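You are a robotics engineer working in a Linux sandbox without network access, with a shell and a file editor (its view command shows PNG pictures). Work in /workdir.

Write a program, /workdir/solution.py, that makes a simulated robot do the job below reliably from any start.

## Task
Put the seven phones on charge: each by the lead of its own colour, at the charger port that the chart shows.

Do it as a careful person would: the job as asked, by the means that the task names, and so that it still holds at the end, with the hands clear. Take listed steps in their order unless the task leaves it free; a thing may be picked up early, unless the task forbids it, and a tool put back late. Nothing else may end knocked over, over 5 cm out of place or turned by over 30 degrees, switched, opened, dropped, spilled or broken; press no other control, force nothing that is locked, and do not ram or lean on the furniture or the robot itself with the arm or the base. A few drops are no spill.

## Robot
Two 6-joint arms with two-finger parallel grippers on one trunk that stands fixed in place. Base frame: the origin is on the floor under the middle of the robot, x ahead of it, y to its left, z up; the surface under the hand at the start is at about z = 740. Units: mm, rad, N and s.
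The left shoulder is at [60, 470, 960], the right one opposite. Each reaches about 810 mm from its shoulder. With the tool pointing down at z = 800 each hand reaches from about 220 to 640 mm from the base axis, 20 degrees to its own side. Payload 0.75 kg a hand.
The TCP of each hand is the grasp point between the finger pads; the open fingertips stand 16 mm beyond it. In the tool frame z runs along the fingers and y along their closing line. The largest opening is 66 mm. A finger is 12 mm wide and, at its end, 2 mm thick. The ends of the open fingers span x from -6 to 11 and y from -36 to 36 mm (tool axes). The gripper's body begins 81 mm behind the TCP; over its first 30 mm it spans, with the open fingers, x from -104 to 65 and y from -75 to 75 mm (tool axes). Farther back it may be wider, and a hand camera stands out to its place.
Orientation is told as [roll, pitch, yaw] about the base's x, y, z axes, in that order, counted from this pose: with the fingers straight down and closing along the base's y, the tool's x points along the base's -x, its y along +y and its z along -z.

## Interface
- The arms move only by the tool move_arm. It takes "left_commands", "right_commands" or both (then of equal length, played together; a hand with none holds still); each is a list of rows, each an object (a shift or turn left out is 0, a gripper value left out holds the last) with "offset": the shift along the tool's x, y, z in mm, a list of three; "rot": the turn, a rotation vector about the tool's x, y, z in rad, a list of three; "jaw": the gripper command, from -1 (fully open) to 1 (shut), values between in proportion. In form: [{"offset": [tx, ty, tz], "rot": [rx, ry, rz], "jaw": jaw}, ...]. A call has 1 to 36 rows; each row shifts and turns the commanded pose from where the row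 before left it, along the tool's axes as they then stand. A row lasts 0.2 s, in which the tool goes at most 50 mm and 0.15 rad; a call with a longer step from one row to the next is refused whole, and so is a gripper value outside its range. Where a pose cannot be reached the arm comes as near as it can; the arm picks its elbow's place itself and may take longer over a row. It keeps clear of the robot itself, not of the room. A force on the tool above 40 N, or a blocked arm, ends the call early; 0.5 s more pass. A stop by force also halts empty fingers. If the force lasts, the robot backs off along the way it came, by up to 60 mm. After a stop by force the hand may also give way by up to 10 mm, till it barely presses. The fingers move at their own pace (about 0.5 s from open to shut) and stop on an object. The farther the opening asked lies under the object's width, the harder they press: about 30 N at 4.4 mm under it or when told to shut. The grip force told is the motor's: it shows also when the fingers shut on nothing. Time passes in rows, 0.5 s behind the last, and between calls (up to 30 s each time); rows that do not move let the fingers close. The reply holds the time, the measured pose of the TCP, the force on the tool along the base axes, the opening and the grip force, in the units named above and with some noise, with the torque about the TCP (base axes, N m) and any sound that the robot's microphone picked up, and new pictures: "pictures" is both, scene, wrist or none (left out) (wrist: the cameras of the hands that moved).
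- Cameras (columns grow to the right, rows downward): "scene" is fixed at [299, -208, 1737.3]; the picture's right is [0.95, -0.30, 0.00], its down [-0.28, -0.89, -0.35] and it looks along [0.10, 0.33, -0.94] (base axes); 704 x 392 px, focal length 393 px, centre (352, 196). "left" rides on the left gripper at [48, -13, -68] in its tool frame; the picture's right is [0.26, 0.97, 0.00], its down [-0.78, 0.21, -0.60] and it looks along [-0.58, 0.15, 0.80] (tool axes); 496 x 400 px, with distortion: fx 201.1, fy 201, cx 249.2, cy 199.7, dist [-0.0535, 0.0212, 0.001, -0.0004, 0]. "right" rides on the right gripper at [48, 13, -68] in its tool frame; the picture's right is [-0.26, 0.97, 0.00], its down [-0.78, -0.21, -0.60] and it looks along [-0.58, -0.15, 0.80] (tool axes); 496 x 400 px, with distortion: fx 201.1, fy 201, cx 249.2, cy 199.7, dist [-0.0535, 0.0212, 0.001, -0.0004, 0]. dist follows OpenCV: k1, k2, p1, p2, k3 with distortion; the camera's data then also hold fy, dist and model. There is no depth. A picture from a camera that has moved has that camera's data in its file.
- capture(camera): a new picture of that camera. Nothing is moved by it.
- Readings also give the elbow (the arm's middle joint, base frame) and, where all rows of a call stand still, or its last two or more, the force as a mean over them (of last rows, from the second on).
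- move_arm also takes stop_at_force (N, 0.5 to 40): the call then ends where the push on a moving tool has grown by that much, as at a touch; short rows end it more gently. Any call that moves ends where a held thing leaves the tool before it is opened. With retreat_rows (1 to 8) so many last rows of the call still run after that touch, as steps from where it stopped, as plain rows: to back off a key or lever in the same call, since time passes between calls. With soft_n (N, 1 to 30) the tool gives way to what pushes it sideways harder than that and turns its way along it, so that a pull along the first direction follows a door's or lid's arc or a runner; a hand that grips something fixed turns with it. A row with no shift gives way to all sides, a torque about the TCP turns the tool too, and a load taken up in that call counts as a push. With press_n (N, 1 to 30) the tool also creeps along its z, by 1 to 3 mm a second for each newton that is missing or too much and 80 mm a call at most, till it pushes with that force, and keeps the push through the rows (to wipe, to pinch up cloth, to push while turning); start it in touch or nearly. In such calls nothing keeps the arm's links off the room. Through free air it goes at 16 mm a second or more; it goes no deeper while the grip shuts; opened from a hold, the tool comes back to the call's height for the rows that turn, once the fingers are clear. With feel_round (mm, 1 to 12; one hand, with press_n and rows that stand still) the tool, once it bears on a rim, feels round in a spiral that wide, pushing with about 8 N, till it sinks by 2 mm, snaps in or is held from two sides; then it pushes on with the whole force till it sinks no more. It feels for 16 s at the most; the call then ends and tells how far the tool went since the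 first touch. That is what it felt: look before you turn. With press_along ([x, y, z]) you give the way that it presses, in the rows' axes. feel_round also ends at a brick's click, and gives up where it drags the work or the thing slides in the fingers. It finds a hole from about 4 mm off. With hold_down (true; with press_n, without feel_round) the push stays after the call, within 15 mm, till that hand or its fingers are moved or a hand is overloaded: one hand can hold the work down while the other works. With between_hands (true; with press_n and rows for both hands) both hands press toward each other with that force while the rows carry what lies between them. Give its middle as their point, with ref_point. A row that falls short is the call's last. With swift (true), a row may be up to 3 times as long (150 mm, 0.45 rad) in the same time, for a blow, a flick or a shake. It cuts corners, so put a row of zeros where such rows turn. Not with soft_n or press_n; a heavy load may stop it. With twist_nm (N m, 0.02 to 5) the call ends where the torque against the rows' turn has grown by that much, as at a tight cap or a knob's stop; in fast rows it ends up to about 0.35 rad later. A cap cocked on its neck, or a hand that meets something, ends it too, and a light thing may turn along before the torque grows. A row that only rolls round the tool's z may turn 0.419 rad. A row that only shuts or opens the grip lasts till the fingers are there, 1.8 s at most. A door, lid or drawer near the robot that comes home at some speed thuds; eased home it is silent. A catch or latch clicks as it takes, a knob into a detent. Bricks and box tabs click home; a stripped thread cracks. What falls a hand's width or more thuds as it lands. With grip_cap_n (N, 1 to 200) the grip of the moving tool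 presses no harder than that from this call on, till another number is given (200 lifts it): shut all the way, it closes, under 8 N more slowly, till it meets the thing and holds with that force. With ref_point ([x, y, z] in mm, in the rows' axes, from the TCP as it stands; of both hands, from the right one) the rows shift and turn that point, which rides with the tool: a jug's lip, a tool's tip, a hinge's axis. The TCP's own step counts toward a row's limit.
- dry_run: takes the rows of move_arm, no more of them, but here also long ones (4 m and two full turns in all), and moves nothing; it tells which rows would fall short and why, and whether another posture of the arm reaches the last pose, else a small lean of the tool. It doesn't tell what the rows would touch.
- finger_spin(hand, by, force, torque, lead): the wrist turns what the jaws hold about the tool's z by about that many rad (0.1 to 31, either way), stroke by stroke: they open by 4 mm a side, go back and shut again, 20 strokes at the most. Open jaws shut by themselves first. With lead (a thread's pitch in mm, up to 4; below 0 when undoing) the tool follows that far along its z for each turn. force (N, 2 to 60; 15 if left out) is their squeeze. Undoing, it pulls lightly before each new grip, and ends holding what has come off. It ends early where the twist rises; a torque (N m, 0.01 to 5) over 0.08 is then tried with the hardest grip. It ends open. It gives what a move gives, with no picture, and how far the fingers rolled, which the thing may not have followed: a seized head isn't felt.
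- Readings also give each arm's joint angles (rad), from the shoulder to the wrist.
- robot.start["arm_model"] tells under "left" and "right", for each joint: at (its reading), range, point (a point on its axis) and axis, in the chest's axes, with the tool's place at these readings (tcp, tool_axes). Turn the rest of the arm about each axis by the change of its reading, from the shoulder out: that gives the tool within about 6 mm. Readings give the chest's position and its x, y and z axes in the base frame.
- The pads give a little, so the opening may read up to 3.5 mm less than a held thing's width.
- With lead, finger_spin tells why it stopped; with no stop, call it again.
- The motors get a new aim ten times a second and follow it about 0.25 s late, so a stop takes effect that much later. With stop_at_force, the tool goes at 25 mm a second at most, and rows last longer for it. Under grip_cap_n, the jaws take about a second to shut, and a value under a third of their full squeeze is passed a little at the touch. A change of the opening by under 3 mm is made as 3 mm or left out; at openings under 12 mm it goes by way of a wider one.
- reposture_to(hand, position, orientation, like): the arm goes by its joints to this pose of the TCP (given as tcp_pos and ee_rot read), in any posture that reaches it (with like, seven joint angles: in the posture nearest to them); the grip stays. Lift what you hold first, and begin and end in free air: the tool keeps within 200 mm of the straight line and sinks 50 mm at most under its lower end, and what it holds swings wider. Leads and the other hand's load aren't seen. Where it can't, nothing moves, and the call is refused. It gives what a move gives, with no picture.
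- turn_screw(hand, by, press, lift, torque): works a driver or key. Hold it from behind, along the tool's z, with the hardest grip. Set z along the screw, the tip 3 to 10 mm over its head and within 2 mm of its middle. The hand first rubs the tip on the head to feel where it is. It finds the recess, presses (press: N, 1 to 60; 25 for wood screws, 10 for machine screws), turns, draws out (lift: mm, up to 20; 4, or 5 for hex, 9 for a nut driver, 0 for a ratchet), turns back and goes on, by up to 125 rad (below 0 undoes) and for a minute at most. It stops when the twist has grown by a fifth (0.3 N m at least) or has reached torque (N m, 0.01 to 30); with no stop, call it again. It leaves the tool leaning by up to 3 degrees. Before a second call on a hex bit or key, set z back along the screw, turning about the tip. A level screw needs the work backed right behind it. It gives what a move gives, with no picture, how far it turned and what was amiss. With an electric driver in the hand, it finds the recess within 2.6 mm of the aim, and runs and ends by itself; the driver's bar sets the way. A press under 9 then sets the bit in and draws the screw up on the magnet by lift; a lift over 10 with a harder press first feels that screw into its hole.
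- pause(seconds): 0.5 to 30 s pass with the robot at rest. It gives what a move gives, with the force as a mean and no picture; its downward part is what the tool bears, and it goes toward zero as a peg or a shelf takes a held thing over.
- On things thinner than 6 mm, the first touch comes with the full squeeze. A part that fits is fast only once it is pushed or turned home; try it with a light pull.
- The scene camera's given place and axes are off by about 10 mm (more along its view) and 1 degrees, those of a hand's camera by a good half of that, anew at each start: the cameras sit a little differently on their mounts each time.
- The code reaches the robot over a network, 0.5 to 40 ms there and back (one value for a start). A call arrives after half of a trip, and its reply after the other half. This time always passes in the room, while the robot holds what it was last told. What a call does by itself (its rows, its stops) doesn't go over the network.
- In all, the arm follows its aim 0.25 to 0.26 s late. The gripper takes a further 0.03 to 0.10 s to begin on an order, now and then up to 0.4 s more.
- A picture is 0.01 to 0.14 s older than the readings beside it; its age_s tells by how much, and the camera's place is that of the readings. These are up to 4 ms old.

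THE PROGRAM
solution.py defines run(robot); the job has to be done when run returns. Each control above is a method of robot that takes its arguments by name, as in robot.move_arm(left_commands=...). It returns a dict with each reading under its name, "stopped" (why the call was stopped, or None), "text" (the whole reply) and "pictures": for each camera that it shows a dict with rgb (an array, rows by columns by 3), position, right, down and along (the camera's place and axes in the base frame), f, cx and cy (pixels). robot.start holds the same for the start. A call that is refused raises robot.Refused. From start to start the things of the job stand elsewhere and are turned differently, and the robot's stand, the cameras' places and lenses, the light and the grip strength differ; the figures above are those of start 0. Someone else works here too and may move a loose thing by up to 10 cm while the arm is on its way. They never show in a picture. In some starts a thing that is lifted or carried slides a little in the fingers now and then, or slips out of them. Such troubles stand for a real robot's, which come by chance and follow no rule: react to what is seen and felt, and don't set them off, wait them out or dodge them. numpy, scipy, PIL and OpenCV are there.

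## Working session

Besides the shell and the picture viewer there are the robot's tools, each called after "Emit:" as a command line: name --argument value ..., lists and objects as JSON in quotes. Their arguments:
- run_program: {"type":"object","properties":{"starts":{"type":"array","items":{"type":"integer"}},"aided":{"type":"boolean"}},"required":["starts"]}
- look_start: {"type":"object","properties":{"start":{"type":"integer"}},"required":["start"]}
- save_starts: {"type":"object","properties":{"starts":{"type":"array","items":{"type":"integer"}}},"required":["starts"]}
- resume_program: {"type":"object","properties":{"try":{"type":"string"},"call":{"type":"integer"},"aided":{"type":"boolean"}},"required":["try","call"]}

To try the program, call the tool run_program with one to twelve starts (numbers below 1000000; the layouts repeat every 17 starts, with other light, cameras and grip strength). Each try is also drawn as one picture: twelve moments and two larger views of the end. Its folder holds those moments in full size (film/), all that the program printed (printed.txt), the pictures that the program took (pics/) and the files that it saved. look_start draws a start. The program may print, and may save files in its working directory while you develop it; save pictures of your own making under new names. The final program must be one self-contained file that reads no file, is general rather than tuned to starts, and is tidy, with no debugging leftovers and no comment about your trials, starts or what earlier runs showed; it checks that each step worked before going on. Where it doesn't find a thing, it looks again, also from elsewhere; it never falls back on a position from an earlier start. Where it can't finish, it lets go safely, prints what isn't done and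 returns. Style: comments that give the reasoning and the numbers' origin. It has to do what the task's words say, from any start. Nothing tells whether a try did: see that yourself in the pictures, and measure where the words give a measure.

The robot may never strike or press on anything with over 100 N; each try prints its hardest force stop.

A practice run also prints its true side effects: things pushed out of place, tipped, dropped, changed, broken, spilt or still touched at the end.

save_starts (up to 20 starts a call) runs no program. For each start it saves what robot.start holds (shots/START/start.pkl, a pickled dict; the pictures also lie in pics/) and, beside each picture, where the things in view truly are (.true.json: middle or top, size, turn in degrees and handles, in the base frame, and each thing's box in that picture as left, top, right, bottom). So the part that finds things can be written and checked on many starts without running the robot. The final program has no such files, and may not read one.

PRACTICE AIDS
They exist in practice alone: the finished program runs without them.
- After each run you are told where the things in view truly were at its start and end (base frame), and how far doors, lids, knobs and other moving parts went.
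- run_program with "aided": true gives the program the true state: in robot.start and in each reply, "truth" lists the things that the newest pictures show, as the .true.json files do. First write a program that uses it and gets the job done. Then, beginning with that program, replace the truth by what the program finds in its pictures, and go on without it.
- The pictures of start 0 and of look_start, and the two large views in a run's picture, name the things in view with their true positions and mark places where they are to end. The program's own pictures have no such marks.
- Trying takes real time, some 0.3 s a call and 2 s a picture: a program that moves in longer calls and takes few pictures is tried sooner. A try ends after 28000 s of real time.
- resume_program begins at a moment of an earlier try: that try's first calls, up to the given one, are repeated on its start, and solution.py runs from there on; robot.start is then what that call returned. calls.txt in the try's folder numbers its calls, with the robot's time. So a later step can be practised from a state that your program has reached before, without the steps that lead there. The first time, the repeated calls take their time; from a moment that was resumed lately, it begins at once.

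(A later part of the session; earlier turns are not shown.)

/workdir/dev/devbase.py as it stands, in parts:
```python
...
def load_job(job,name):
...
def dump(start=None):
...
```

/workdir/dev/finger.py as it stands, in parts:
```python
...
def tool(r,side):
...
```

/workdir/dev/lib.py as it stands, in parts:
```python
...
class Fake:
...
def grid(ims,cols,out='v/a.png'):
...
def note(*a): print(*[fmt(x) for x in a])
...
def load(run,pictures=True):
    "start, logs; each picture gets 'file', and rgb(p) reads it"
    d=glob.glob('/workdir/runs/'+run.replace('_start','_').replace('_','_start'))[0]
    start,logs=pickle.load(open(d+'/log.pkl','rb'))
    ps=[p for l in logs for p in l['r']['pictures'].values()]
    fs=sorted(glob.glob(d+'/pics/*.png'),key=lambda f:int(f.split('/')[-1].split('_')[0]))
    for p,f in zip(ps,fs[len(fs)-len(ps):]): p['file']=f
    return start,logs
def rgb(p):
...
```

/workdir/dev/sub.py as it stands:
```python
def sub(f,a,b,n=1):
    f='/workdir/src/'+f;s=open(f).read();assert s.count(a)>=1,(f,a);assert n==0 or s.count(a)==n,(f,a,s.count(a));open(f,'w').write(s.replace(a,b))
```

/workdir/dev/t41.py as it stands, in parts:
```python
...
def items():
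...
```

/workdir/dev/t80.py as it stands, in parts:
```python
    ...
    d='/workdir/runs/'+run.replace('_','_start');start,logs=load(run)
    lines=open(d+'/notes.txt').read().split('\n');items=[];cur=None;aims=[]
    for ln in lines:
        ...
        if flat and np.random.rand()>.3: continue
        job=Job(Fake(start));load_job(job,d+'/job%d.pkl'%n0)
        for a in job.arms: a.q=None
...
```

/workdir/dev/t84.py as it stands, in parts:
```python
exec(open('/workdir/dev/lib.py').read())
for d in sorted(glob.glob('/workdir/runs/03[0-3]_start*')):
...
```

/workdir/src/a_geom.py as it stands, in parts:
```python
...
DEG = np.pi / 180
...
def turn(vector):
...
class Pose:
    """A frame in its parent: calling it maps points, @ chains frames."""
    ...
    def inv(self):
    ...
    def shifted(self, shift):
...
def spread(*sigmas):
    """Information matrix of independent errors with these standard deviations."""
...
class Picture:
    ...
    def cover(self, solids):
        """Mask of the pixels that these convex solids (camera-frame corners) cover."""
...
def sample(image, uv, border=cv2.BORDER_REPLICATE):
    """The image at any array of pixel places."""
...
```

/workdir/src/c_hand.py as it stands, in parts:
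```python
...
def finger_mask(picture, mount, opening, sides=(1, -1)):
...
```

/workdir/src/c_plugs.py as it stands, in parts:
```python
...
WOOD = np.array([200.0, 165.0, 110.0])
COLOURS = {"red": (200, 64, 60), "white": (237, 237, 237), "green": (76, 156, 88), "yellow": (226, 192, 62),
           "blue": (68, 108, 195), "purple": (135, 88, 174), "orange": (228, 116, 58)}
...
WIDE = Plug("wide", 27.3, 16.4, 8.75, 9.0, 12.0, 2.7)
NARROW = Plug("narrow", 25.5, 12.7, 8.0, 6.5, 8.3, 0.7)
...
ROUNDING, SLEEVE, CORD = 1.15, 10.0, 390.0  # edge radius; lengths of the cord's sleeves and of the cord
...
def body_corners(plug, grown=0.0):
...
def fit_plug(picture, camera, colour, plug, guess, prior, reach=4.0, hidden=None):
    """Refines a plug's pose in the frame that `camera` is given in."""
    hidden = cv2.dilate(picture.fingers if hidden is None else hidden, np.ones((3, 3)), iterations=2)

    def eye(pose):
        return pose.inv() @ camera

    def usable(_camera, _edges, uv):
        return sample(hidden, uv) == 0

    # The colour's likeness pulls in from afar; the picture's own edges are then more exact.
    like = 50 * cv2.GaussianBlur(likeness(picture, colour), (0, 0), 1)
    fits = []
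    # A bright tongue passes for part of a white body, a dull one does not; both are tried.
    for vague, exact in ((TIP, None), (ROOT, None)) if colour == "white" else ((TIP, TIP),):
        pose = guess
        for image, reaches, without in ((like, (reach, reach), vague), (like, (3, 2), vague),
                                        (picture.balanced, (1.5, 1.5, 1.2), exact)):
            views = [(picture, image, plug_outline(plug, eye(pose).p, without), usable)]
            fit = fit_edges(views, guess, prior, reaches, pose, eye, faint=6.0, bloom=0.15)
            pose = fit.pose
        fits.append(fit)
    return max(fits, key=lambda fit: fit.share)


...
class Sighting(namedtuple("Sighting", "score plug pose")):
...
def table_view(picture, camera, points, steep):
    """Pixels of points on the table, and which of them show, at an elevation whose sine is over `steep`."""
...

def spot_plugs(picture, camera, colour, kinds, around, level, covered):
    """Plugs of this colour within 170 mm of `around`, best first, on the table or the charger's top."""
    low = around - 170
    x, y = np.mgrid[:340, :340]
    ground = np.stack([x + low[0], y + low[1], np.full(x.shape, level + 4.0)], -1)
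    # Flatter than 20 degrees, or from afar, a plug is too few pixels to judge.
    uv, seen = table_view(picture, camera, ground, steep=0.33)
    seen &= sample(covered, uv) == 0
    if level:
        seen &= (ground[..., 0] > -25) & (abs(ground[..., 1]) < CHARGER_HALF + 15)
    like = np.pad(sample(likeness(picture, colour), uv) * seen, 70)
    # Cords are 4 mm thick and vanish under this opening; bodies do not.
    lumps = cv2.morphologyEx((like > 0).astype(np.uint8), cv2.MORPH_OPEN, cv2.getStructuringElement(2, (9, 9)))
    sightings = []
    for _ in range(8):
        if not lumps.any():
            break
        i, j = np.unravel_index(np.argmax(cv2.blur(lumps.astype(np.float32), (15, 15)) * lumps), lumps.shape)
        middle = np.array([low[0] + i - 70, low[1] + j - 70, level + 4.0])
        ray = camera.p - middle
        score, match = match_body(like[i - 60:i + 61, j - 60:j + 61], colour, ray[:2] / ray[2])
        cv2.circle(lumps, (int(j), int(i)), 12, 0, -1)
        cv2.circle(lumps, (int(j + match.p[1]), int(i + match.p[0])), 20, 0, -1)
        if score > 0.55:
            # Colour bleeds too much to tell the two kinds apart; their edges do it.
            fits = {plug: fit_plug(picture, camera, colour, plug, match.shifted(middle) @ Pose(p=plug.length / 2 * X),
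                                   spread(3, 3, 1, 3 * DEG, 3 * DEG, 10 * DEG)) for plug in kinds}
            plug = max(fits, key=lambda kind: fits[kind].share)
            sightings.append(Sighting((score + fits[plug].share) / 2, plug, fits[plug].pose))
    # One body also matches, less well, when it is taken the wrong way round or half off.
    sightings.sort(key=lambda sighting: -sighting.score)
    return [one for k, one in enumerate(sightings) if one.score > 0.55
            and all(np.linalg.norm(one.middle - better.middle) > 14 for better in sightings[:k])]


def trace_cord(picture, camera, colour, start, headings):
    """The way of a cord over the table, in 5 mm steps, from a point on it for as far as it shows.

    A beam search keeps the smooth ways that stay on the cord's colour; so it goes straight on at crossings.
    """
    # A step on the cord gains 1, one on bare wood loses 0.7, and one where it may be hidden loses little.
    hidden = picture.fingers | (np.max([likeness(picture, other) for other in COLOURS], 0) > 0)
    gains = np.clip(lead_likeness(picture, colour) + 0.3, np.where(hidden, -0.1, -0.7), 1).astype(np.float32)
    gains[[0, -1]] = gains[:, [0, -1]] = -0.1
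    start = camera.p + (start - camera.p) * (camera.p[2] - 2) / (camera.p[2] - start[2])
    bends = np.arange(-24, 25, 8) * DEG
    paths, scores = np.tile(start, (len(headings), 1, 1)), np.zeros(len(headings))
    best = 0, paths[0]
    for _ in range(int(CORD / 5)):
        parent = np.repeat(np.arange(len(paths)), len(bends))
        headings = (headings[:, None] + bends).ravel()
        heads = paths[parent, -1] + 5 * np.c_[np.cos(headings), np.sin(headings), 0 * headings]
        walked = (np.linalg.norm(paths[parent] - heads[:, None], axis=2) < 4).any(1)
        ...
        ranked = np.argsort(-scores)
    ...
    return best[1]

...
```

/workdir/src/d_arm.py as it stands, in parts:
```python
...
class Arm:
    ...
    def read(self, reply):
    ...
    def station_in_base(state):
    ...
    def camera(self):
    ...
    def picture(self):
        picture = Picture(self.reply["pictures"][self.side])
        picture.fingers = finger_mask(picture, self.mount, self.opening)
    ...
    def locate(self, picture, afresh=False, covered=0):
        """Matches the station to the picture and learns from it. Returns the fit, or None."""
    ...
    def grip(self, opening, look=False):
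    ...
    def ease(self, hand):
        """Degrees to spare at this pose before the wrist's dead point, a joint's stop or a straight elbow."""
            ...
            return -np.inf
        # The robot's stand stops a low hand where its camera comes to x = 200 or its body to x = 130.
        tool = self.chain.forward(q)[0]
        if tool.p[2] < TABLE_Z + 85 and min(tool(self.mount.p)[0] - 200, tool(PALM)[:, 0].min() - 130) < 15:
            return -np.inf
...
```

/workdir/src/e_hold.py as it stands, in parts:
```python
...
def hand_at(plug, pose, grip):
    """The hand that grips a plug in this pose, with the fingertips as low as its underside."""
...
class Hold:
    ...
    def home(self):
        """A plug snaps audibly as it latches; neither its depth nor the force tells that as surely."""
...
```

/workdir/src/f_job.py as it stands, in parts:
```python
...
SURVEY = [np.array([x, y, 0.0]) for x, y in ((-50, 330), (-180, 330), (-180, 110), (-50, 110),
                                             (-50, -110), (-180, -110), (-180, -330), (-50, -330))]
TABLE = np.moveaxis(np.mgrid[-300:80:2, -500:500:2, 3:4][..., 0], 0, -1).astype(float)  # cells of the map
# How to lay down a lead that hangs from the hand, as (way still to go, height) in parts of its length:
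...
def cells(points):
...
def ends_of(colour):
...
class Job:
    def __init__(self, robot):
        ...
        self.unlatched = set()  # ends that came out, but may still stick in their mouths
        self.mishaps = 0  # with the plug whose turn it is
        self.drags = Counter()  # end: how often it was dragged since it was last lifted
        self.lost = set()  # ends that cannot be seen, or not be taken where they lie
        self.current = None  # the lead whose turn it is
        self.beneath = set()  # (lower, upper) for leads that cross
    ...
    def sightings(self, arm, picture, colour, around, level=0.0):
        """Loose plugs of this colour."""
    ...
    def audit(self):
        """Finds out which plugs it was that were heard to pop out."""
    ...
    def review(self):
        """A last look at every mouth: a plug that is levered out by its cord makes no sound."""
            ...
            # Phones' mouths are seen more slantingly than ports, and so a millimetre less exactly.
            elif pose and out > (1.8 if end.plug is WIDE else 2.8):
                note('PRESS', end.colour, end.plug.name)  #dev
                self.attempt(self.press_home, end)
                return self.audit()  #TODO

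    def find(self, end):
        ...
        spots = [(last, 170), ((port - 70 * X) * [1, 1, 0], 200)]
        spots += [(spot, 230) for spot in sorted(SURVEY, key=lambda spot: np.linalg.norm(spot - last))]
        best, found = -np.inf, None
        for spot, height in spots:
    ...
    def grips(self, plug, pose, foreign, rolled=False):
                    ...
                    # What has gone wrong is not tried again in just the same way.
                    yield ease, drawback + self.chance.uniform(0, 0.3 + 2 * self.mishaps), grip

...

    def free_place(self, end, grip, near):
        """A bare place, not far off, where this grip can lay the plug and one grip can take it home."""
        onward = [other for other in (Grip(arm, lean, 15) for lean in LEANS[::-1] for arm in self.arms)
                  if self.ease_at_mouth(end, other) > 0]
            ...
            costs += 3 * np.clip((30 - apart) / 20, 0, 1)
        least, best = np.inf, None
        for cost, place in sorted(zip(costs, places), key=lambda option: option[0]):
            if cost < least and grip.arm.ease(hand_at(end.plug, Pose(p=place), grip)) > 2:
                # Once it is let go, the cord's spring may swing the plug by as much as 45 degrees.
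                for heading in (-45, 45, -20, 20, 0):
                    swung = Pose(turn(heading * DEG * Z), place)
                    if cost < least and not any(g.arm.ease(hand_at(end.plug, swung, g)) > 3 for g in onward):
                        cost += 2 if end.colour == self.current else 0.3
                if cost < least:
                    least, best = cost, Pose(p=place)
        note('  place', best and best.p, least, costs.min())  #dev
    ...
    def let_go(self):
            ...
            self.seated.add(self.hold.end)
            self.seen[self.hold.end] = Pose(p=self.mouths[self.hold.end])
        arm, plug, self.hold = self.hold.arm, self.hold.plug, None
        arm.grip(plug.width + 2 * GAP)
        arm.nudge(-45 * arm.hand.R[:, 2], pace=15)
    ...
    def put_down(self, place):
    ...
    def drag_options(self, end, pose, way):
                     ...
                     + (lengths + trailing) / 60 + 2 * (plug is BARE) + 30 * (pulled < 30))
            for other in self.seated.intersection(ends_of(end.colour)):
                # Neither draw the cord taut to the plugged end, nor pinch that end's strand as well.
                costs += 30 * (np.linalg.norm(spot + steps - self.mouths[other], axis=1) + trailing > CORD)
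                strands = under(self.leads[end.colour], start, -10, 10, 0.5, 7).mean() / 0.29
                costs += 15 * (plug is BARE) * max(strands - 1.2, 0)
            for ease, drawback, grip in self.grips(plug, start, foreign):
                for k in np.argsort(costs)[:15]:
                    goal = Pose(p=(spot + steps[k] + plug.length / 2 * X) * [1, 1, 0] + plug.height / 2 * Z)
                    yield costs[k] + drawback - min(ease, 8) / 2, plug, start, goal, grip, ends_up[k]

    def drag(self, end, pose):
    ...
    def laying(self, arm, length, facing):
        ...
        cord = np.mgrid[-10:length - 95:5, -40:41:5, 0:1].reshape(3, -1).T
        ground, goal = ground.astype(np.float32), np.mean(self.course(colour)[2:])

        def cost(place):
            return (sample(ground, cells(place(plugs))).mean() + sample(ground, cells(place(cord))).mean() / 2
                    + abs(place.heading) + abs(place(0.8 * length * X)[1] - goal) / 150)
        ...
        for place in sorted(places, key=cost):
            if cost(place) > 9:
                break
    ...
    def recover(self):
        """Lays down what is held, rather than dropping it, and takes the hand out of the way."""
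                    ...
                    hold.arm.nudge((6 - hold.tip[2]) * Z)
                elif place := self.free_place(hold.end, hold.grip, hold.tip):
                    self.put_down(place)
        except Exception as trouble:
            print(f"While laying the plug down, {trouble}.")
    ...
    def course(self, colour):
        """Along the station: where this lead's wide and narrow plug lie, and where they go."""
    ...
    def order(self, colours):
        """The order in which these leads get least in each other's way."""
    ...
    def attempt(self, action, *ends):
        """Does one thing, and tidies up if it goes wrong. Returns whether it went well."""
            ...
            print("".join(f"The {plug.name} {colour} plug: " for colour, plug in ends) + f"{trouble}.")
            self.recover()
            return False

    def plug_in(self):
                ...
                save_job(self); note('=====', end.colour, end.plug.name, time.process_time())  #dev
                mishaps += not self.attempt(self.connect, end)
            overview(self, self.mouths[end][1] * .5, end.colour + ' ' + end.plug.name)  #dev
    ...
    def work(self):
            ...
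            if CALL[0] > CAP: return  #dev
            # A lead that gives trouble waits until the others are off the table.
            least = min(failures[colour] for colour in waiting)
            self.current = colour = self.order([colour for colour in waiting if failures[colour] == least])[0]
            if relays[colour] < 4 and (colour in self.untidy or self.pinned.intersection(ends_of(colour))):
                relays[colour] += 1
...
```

```bash
cd /workdir; python - <<'EOF'
exec(open('/workdir/dev/sub.py').read())
J='f_job.py'
sub(J,'''            elif pose and out > (1.8 if end.plug is WIDE else 2.8):
                note('PRESS', end.colour, end.plug.name)  #dev
                self.attempt(self.press_home, end)
                return self.audit()  #TODO
''','''            elif pose and out > (1.8 if end.plug is WIDE else 2.8) and end not in self.pressed:
                note('PRESS', end.colour, end.plug.name)  #dev
                self.pressed.add(end)
                self.attempt(self.press_home, end)
                self.audit()
                return self.review()
''')
sub(J,'''        self.mishaps = 0  # with the plug whose turn it is
''','''        self.pressed = set()  # ends that got a second push
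        self.mishaps = 0  # since a plug last went home, up to three
''')
sub(J,"0.3 + 2 * self.mishaps","0.3 + 1.5 * self.mishaps")
sub(J,'''            self.seen[self.hold.end] = Pose(p=self.mouths[self.hold.end])
''','''            self.seen[self.hold.end] = Pose(p=self.mouths[self.hold.end])
            self.mishaps = 0
''')
sub(J,'''            self.recover()
            return False''','''            self.mishaps = min(self.mishaps + 1, 3)
            self.recover()
            return False''')
sub(J,'''            mishaps = 0
            for _ in range(7):
                self.attempt(self.audit)
                if end in self.seated or mishaps > 2 or mishaps and end in self.lost:''','''            failures = 0
            for _ in range(9):
                self.attempt(self.audit)
                if end in self.seated or failures > 4 or failures and end in self.lost:''')
sub(J,"mishaps += not self.attempt(self.connect, end)","failures += not self.attempt(self.connect, end)")
sub(J,'''    def free_place(self, end, grip, near):
        """A bare place, not far off, where this grip can lay the plug and one grip can take it home."""
''','''    def free_place(self, end, grip, near, heading=0.0):
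        """A bare place, not far off, where this grip can lay the plug and one grip can take it home."""
''')
sub(J,'''        least, best = np.inf, None
        for cost, place in sorted(zip(costs, places), key=lambda option: option[0]):
            if cost < least and grip.arm.ease(hand_at(end.plug, Pose(p=place), grip)) > 2:
                # Once it is let go, the cord's spring may swing the plug by as much as 45 degrees.
                for heading in (-45, 45, -20, 20, 0):
                    swung = Pose(turn(heading * DEG * Z), place)
''','''        for other in self.seated.intersection(ends_of(end.colour)):
            costs += 30 * (np.linalg.norm(places - self.mouths[other], axis=1) > 0.75 * CORD)
        least, best = np.inf, None
        for cost, place in sorted(zip(costs, places), key=lambda option: option[0]):
            laid = Pose(turn(heading * Z), place)
            if cost < least and grip.arm.ease(hand_at(end.plug, laid, grip)) > 2:
                # Once it is let go, the cord's spring may swing the plug by as much as 45 degrees.
                for swing in (-45, 45, -20, 20, 0):
                    swung = Pose(turn(swing * DEG * Z), place)
''')
sub(J,"least, best = cost, Pose(p=place)","least, best = cost, laid")
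sub(J,'''                elif place := self.free_place(hold.end, hold.grip, hold.tip):
                    self.put_down(place)
''','''                else:
                    # How far a twisted cord rolls its plug depends on the way that it runs, so that is varied.
                    ahead, aside, heading = hold.askew * self.chance.uniform(-1, 1, 3) * [50, 130, 60 * DEG]
                    if place := self.free_place(hold.end, hold.grip, hold.tip + [ahead, aside, 0], heading):
                        self.put_down(place)
''')
sub(J,'''        ground, goal = ground.astype(np.float32), np.mean(self.course(colour)[2:])

        def cost(place):
            return (sample(ground, cells(place(plugs))).mean() +''','''        # Close to the robot's stand a leaning hand cannot come down on a plug.
        ground, for_plugs = np.float32([ground, ground + 15 * (x < -235)])
        goal = np.mean(self.course(colour)[2:]) + self.mishaps * self.chance.uniform(-60, 60)

        def cost(place):
            return (sample(for_plugs, cells(place(plugs))).mean() +''')
sub(J,"            if cost(place) > 9:","            if cost(place) > 12:")
sub(J,'''            # A lead that gives trouble waits until the others are off the table.
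            least = min(failures[colour] for colour in waiting)
            self.current = colour = self.order([colour for colour in waiting if failures[colour] == least])[0]
''','''            # A lead that gives trouble is seen to before others come to lie on it; after three goes it waits.
            if self.current not in waiting or failures[self.current] % 3 == 0:
                least = min(failures[colour] for colour in waiting)
                self.current = self.order([colour for colour in waiting if failures[colour] == least])[0]
            colour = self.current
''')
sub(J,'''        spots += [(spot, 230) for spot in sorted(SURVEY, key=lambda spot: np.linalg.norm(spot - last))]
''','''        spots += [(spot, 230) for spot in sorted(SURVEY + REAR, key=lambda spot: np.linalg.norm(spot - last))]
''')
sub(J,'''TABLE = np.moveaxis''','''REAR = [np.array([-245.0, y, 0]) for y in (380, 220, 0, -220)]  # and these its very edge
TABLE = np.moveaxis''')
sub('d_arm.py',"its body to x = 130.","its body to x = 150.")
sub('d_arm.py',"min() - 130) < 15","min() - 150) < 15")
EOF
cat > dev/t85.py <<'EOF'
# dataset of overlook pictures (find and survey) with truth
exec(open('/workdir/dev/lib.py').read())
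import re
out=[]
for run in sys.argv[2:]:
    d='/workdir/runs/'+run.replace('_','_start');start,logs=load(run);txt=open(d+'/notes.txt').read()
    marks=[(int(m[1]),m[2]) for m in re.finditer(r'#(\d+) ===== (.*)',txt)]
    lost=[int(m[1]) for m in re.finditer(r'#(\d+) TROUBLE the plug is not to be seen',txt)]
    for k,(n0,what) in enumerate(marks):
        n1=marks[k+1][0] if k+1<len(marks) else len(logs)
        bad=any(n0<n<=n1 for n in lost)
        if not bad and not (what.startswith('survey') and np.random.rand()<.3): continue
        job=Job(Fake(start));load_job(job,d+'/job%d.pkl'%n0)
        if len(job.seated)==14: continue
        for a in job.arms: a.q=None
        for l in logs[n0:min(n1,n0+14)]:
            if not l['r']['pictures']: continue
            s=list(l['r']['pictures'])[0];arm=job.arms[s=='right'];arm.read(l['r']);data=l['r']['pictures'][s]
            if arm.opening<60: continue
            rgb(data);pic=arm.picture();arm.locate(pic);S=arm.station_in_base(arm.state).inv()
            tr={tuple(t['name'].split()[:2]):(S(t['centre']),t['yaw']) for t in l['r'].get('truth') or [] if t['name'].endswith('plug')}
            out.append(dict(run=run,n=l['n'],bad=bad,what=what,cam=(arm.camera.R,arm.camera.p),mount=(arm.mount.R,arm.mount.p),opening=arm.opening,wood=arm.wood,data={k:v for k,v in data.items() if k!='rgb'},truth=tr,seated=[(e.colour,e.plug.name,job.mouths[e]) for e in job.seated]))
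            del data['rgb']
    print(run,len(out),flush=True)
pickle.dump(out,open(sys.argv[1],'wb'))
EOF
(python dev/t85.py dev/ov_a.pkl 033_106 033_124 033_104 033_108 033_125 031_127 > /tmp/a.log 2>&1 &
python dev/t85.py dev/ov_b.pkl 033_111 033_117 033_110 033_114 033_132 031_23 > /tmp/b.log 2>&1 ; wait); tail -n 2 /tmp/a.log;tail -n 2 /tmp/b.log
```

```text
033_125 312
031_127 331
033_132 165
031_23 208
```

```bash
cd /workdir; python - <<'EOF'
exec(open('/workdir/dev/sub.py').read())
sub('c_plugs.py','''    # Cords are 4 mm thick and vanish under this opening; bodies do not.
    lumps = cv2.morphologyEx((like > 0).astype(np.uint8), cv2.MORPH_OPEN, cv2.getStructuringElement(2, (9, 9)))
''','''    # Cords are 4 mm thick and vanish under this opening; bodies do not, even on their sides.
    lumps = cv2.morphologyEx((like > 0).astype(np.uint8), cv2.MORPH_OPEN, cv2.getStructuringElement(2, (7, 7)))
''')
sub('c_plugs.py','''            fits = {plug: fit_plug(picture, camera, colour, plug, match.shifted(middle) @ Pose(p=plug.length / 2 * X),
                                   spread(3, 3, 1, 3 * DEG, 3 * DEG, 10 * DEG)) for plug in kinds}
            plug = max(fits, key=lambda kind: fits[kind].share)
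            sightings.append(Sighting((score + fits[plug].share) / 2, plug, fits[plug].pose))
''','''            fits = []
            for roll, plug in product((0, 90 * DEG), kinds):
                # Few plugs stand on their sides, and a thick bit of cord may look like one.
                if not roll or max(fit.score for fit in fits) < 0.75:
                    guess = match.shifted(middle + bool(roll) * 3 * ray / ray[2])
                    fit = fit_plug(picture, camera, colour, plug, guess @ Pose(turn(roll * X), plug.length / 2 * X),
                                   spread(3, 3, 1, 3 * DEG, 3 * DEG, 10 * DEG))
                    pose = Pose(turn(fit.pose.heading * Z), fit.pose.p) if roll else fit.pose
                    fits.append(Sighting((score + fit.share) / 2 - 0.08 * bool(roll), plug, pose))
            sightings.append(max(fits, key=lambda fit: fit.score))
''')
EOF
cat > dev/t86.py <<'EOF'
exec(open('/workdir/dev/lib.py').read())
new=spot_plugs
s=open('/workdir/old/src_033b/c_plugs.py').read();exec(s[s.index('def spot_plugs'):s.index('def trace_cord')]);old=spot_plugs
D=pickle.load(open(sys.argv[1],'rb'));out=[];T=[0,0]
for d in D[::int(sys.argv[2])]:
    data=dict(d['data']);rgb(data);p=Picture(data);p.fingers=finger_mask(p,Pose(*d['mount']),d['opening']);p.balanced=(p.rgb*WOOD/d['wood']).astype(np.float32)
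    cam=Pose(*d['cam']);tool=cam@Pose(*d['mount']).inv();v=tool.R@turn(-8*DEG*Y)@Z;around=(cam.p-v*cam.p[2]/v[2])*[1,1,0]
    for c in COLOURS:
        seat={k:m for cc,k,m in d['seated'] if cc==c};kinds=[k for k in (WIDE,NARROW) if k.name not in seat]
        if not kinds or not all((k.name,c) in d['truth'] for k in kinds) and not d['bad']: continue
        cov=p.cover([cam.inv()(body_corners(k,3.)+seat[k.name]) for k in (WIDE,NARROW) if k.name in seat])
        for w,f in enumerate((old,new)):
            t=time.time();S=f(p,cam,c,kinds,around,0.,cov);T[w]+=time.time()-t
            for o in S:
                tr=[(np.linalg.norm((o.pose((o.plug.tongue-o.plug.length)/2*X)-d['truth'][k.name,c][0])[:2]),k.name,d['truth'][k.name,c][1]) for k in kinds if (k.name,c) in d['truth']]
                dist,kn,yaw=min(tr) if tr else (-1,'',0)
                out.append((w,d['run'],d['n'],d['bad'],c,o.plug.name,round(o.score,2),round(dist,1),kn==o.plug.name,o.pose.p.round(),round(o.pose.heading/DEG)))
pickle.dump(out,open(sys.argv[1]+'.res','wb'));print(T)
EOF
(python dev/t86.py dev/ov_a.pkl 1 & python dev/t86.py dev/ov_b.pkl 1; wait); cat > dev/t87.py <<'EOF'
import pickle,numpy as np
R=pickle.load(open('dev/ov_a.pkl.res','rb'))+pickle.load(open('dev/ov_b.pkl.res','rb'))
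for w in (0,1):
    r=[x for x in R if x[0]==w and x[7]>=0]
    for lo,hi in ((.55,.65),(.65,.72),(.72,.85),(.85,2)):
        q=[x for x in r if lo<=x[6]<hi];print(w,lo,'true',sum(x[7]<8 and x[8] for x in q),'wrong kind',sum(x[7]<8 and not x[8] for x in q),'false',sum(x[7]>=8 for x in q))
O={(x[1],x[2],x[4],x[5],x[6]) for x in R if x[0]==0}
for x in R:
    if x[0]==1 and (x[1],x[2],x[4],x[5],x[6]) not in O and (x[6]>.68): print(*x[1:])
EOF
python dev/t87.py | head -90
```

```text
[65.38015007972717, 58.81097865104675]
[105.20213675498962, 101.04673886299133]
0 0.55 true 1 wrong kind 1 false 13
0 0.65 true 11 wrong kind 3 false 11
0 0.72 true 51 wrong kind 2 false 80
0 0.85 true 113 wrong kind 0 false 302
1 0.55 true 1 wrong kind 1 false 11
1 0.65 true 12 wrong kind 1 false 13
1 0.72 true 52 wrong kind 4 false 83
1 0.85 true 113 wrong kind 0 false 302
033_106 108 False white wide 0.95 6.2 True [-156.  337.    4.] 37
033_106 110 False green narrow 0.9 5.9 True [-10. -28.   4.] 30
033_106 112 False green narrow 0.84 5.3 True [ -9. -28.   4.] 31
033_106 144 False green narrow 0.75 4.4 False [-36. -11.   7.] 65
033_106 145 False green wide 0.78 4.5 True [-36. -12.   7.] 64
033_124 63 False white wide 0.79 12.6 True [-86. 207.   7.] 10
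033_124 66 False yellow wide 0.8 12.8 False [-115.   40.    7.] 1
033_124 332 False yellow narrow 0.83 10.7 True [-118.   40.    7.] 3
033_124 436 False green narrow 0.83 12.4 True [-139. -115.    4.] -22
033_104 434 False white wide 0.96 4.0 True [-17. 376.   4.] 37
033_108 23 False yellow narrow 0.93 7.4 True [-105.   57.    4.] -23
033_108 24 False red wide 0.79 9.3 False [-18.  84.   7.] 2
033_108 507 False yellow wide 0.89 8.5 True [-103.  107.    4.] -4
033_125 50 False white narrow 0.88 9.2 True [-28. 333.   4.] 16
033_125 84 False red wide 0.89 8.8 True [-98. 286.   4.] 26
033_125 88 False green narrow 0.9 9.3 True [-67. -42.   4.] 5
033_125 93 False white narrow 0.69 292.2 True [-311.  218.    4.] -90
033_125 283 False yellow narrow 0.85 7.8 True [-134.   82.    4.] -71
033_125 465 False yellow wide 0.84 7.1 False [-134.   81.    7.] -73
031_127 350 False green narrow 0.7 11.5 False [-105.   38.    7.] 39
031_127 351 False white wide 0.73 10.4 False [-49. 235.   7.] 3
031_127 352 False green wide 0.81 13.3 True [-100.   36.    4.] 38
031_127 353 False green narrow 0.69 10.3 True [-61. -90.   7.] -3
031_127 359 False blue narrow 0.81 2.6 True [-145. -261.    4.] -30
033_111 23 False green narrow 0.89 6.9 True [-115.  -36.    4.] -23
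033_111 24 False yellow wide 0.92 8.1 True [-51. 115.   4.] -6
033_111 26 False blue wide 0.93 9.4 True [ -18. -141.    4.] -36
033_111 31 False yellow wide 0.79 8.3 True [-51. 114.   5.] -9
033_117 313 False yellow wide 0.84 9.8 True [-95.  50.   4.] 7
033_132 493 False blue narrow 0.9 11.3 True [-181. -278.    4.] -36
033_132 623 False blue narrow 0.91 11.2 True [-181. -278.    4.] -36
031_23 28 True purple narrow 0.79 -1 False [ -73. -166.    4.] 4
031_23 31 True purple wide 0.97 -1 False [ -75. -121.    4.] 5
031_23 67 False white narrow 0.9 9.2 True [-28. 333.   4.] 16
031_23 367 True purple wide 0.92 -1 False [ -75. -120.    4.] 4
```

```bash
cd /workdir; python - <<'EOF'
import pickle
R=pickle.load(open('dev/ov_a.pkl.res','rb'))+pickle.load(open('dev/ov_b.pkl.res','rb'))
for x in R:
    if x[3] and (x[1],x[4]) in(('033_106','green'),('033_111','purple'),('033_124','yellow')): print(*x)
D=pickle.load(open('dev/ov_a.pkl','rb'))+pickle.load(open('dev/ov_b.pkl','rb'))
print(sorted({(d['run'],d['what'][:13],d['n']//20*20) for d in D if d['bad']}))
EOF
grep -A3 -B14 "not to be seen" runs/033_start111/notes.txt | cut -c1-120 | grep -v "down\|  seen" | head -30
```

```text
1 033_106 1089 True green wide 0.59 4.0 False [-207.   83.    7.] 20
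0 033_124 513 True yellow narrow 0.9 17.1 True [-117.   43.    4.] 7
1 033_124 513 True yellow narrow 0.9 17.1 True [-117.   43.    4.] 7
0 033_124 515 True yellow narrow 0.77 11.3 True [-117.   43.    4.] 9
0 033_124 515 True yellow wide 0.72 10.7 True [-115.   86.    4.] 2
1 033_124 515 True yellow narrow 0.77 11.3 True [-117.   43.    4.] 9
1 033_124 515 True yellow wide 0.72 10.7 True [-115.   86.    4.] 2
1 033_124 515 True yellow wide 0.59 16.1 True [-131.   86.    4.] 4
0 033_124 516 True yellow narrow 0.96 12.5 True [-117.   44.    3.] 7
1 033_124 516 True yellow narrow 0.96 12.5 True [-117.   44.    3.] 7
[('031_23', 'orange narrow', 720), ('031_23', 'orange narrow', 740), ('031_23', 'room orange w', 360), ('031_23', 'survey 5.71', 20), ('033_106', 'green narrow ', 1080), ('033_106', 'green narrow ', 1160), ('033_106', 'green narrow ', 1180), ('033_106', 'green narrow ', 1280), ('033_106', 'green narrow ', 1300), ('033_106', 'survey 190.52', 980), ('033_111', 'purple narrow', 1340), ('033_111', 'purple wide 2', 980), ('033_124', 'purple narrow', 500), ('033_124', 'purple narrow', 520)]
#957   push 14.00 [5.15 1.3  0.48] [-20.2  -4.1   2.8] True False
#958   push 18.00 [6.56 0.08 0.29] [-10.3  -9.9  -0.4] True True
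#959   relaxed [ 6.67  0.21 -0.08] [-2.9  1.2 10.8] True
#962 ===== purple wide 210.34
#963   find [-193.65  -70.      0.  ] wide 0.90 0.90 [-151.82  -35.09    4.33] 84.13
#964   hemmed 76 0
#966   drag 0.34 bare [-156.52 -101.22    2.  ] -87.87 [-214.48 -116.75    2.  ] [-179.12  -77.45    3.34] right 0.00 0
#968   cord 0 1.00
#974   shut 1.70 33.50 [-1.66  0.06  0.3   0.58 -1.23  0.34]
#979 ===== purple wide 213.86
#992 TROUBLE the plug is not to be seen
#992 ===== survey 217.64
#1001 beneath pinned
#1001 order purple 0 []
--
#1310   push 14.00 [ 7.99  1.12 -0.03] [-25.1 -12.9   7.4] True False
#1311   relaxed [7.88 0.15 0.07] [-5.2 -2.9  4.7] True
#1314 ===== purple narrow 275.97
#1315   find [-171.38 -369.15    0.  ] narrow 0.62 0.62 [-159.14 -339.37    3.89] -145.87
#1327   hemmed 0 0
#1327   grip None
#1329   drag 1.12 bare [-122.33 -313.56    2.  ] 57.93 [-204.43 -291.56    2.  ] [-178.32 -310.57    2.8 ] right 0.00 0
#1331   cord 0 0.37
#1337   shut 1.30 32.80 [-1.51  0.69  0.87  0.84 -0.9  -0.01]
#1342 ===== purple narrow 283.51
#1353 TROUBLE the plug is not to be seen
#1353 ===== survey 287.43
#1362 beneath pinned
#1362 order purple 0 []
```

```bash
cd /workdir; cat > dev/t88.py <<'EOF'
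exec(open('/workdir/dev/lib.py').read())
D=pickle.load(open('dev/ov_a.pkl','rb'))+pickle.load(open('dev/ov_b.pkl','rb'));ims=[]
for run,a,b,c,k in (('033_106',1165,1181,'green','narrow'),('033_106',1290,1307,'green','narrow'),('033_106',1083,1096,'green','narrow')):
  best=[]
  for d in D:
    if d['run']==run and a<=d['n']<=b and (k,c) in d['truth']:
        data=dict(d['data']);rgb(data);p=Picture(data);p.fingers=finger_mask(p,Pose(*d['mount']),d['opening']);cam=Pose(*d['cam']);t=d['truth'][k,c][0]
        uv,ok=table_view(p,cam,t[None],.33)
        if ok[0]: best.append((np.linalg.norm(cam.p-t),d['n'],p,cam,t,uv[0]))
  for dist,n,p,cam,t,uv in sorted(best,key=lambda b:b[0])[:2]:
    print(run,n,t,round(dist),uv)
    im=cv2.resize(p.rgb[::-1,::-1,::-1].clip(0,255).astype(np.uint8),None,fx=1.3,fy=1.3);cv2.circle(im,(int((495-uv[0])*1.3),int((399-uv[1])*1.3)),25,(0,0,255),1);ims.append(im)
grid(ims,2)
EOF
python dev/t88.py
```

```text
033_106 1298 [-265.96   77.62    0.61] 305 [456.61  32.08]
033_106 1089 [-216.2    83.43    4.6 ] 227 [215.96  50.99]
033_106 1087 [-216.24   83.38    4.59] 294 [412.54 119.66]
```

View /workdir/v/a.png

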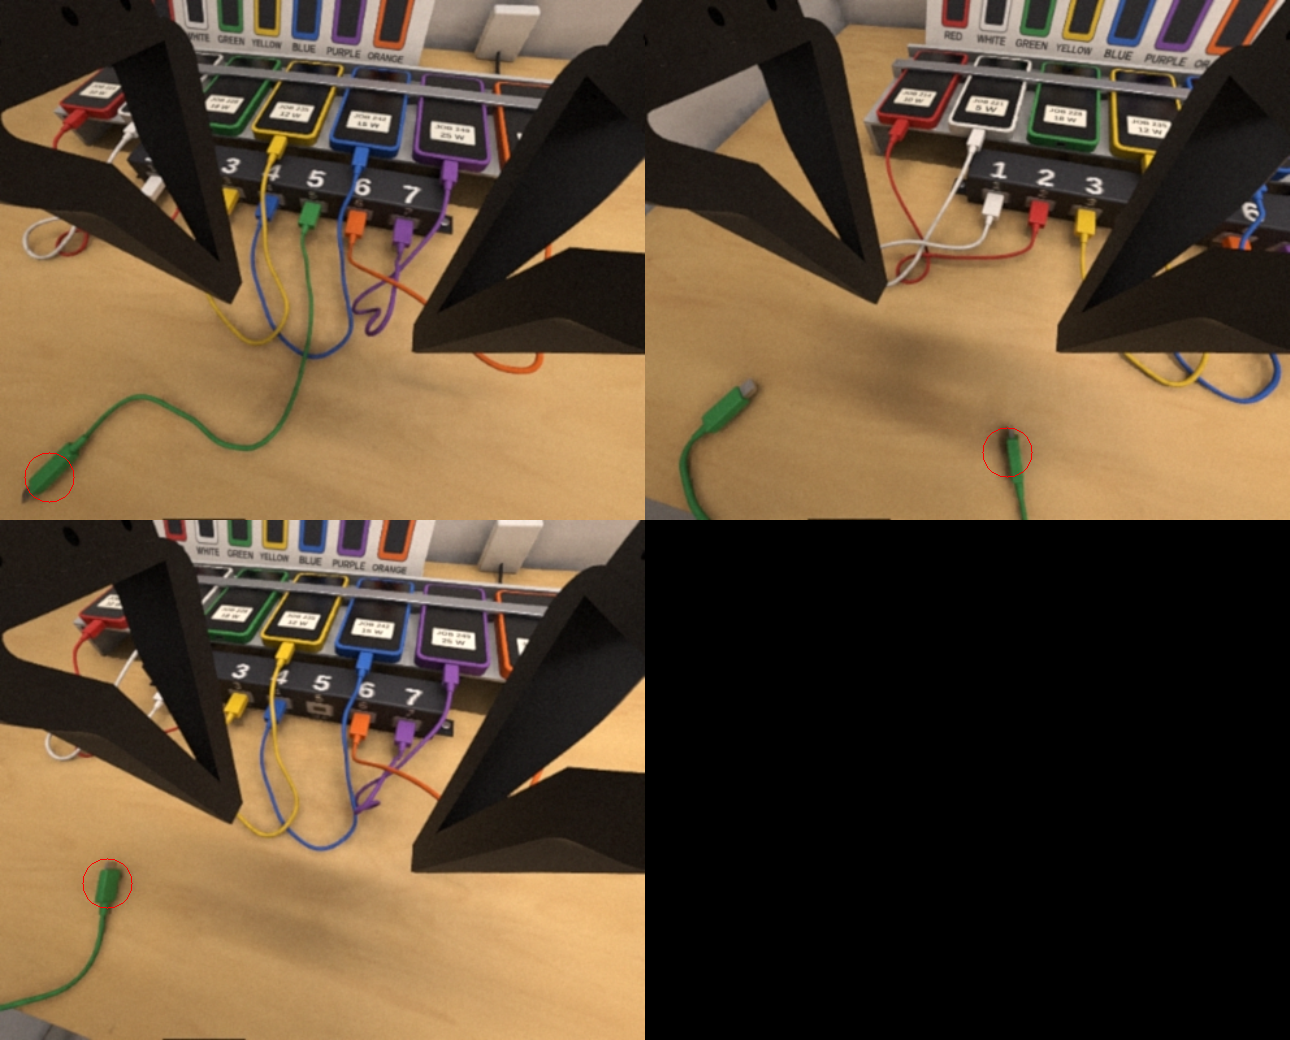

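```bash
cd /workdir; ls; wc -l src/*.py; ls runs | tail -20; cat dev/mk.sh dev/final.sh
```

```text
dev
old
pics
runs
shots
solution.py
src
start0
v
   218 src/a_geom.py
   165 src/b_station.py
    52 src/c_hand.py
   286 src/c_plugs.py
    51 src/c_tags.py
   293 src/d_arm.py
   223 src/e_hold.py
   955 src/f_job.py
    18 src/g_run.py
  2261 total
032_start106
032_start107
032_start110
032_start111
032_start114
032_start115
032_start117
033_start104
033_start106
033_start108
033_start110
033_start111
033_start113
033_start114
033_start117
033_start120
033_start124
033_start125
033_start132
034_start16
#!/bin/bash
# dev build: dev/mk.sh 'RESUME="..."' 'OVERVIEW=True'
cd /workdir; cat src/[a-y]_*.py dev/devbase.py > solution.py; for l in "$@"; do echo "$l" >> solution.py; done; python -c "import ast;ast.parse(open('solution.py').read())"
#!/bin/bash
cd /workdir; cat src/[a-y]_*.py | grep -v '#dev$' | sed 's/#final //' > solution.py; python -c "import ast;ast.parse(open('solution.py').read())"
```

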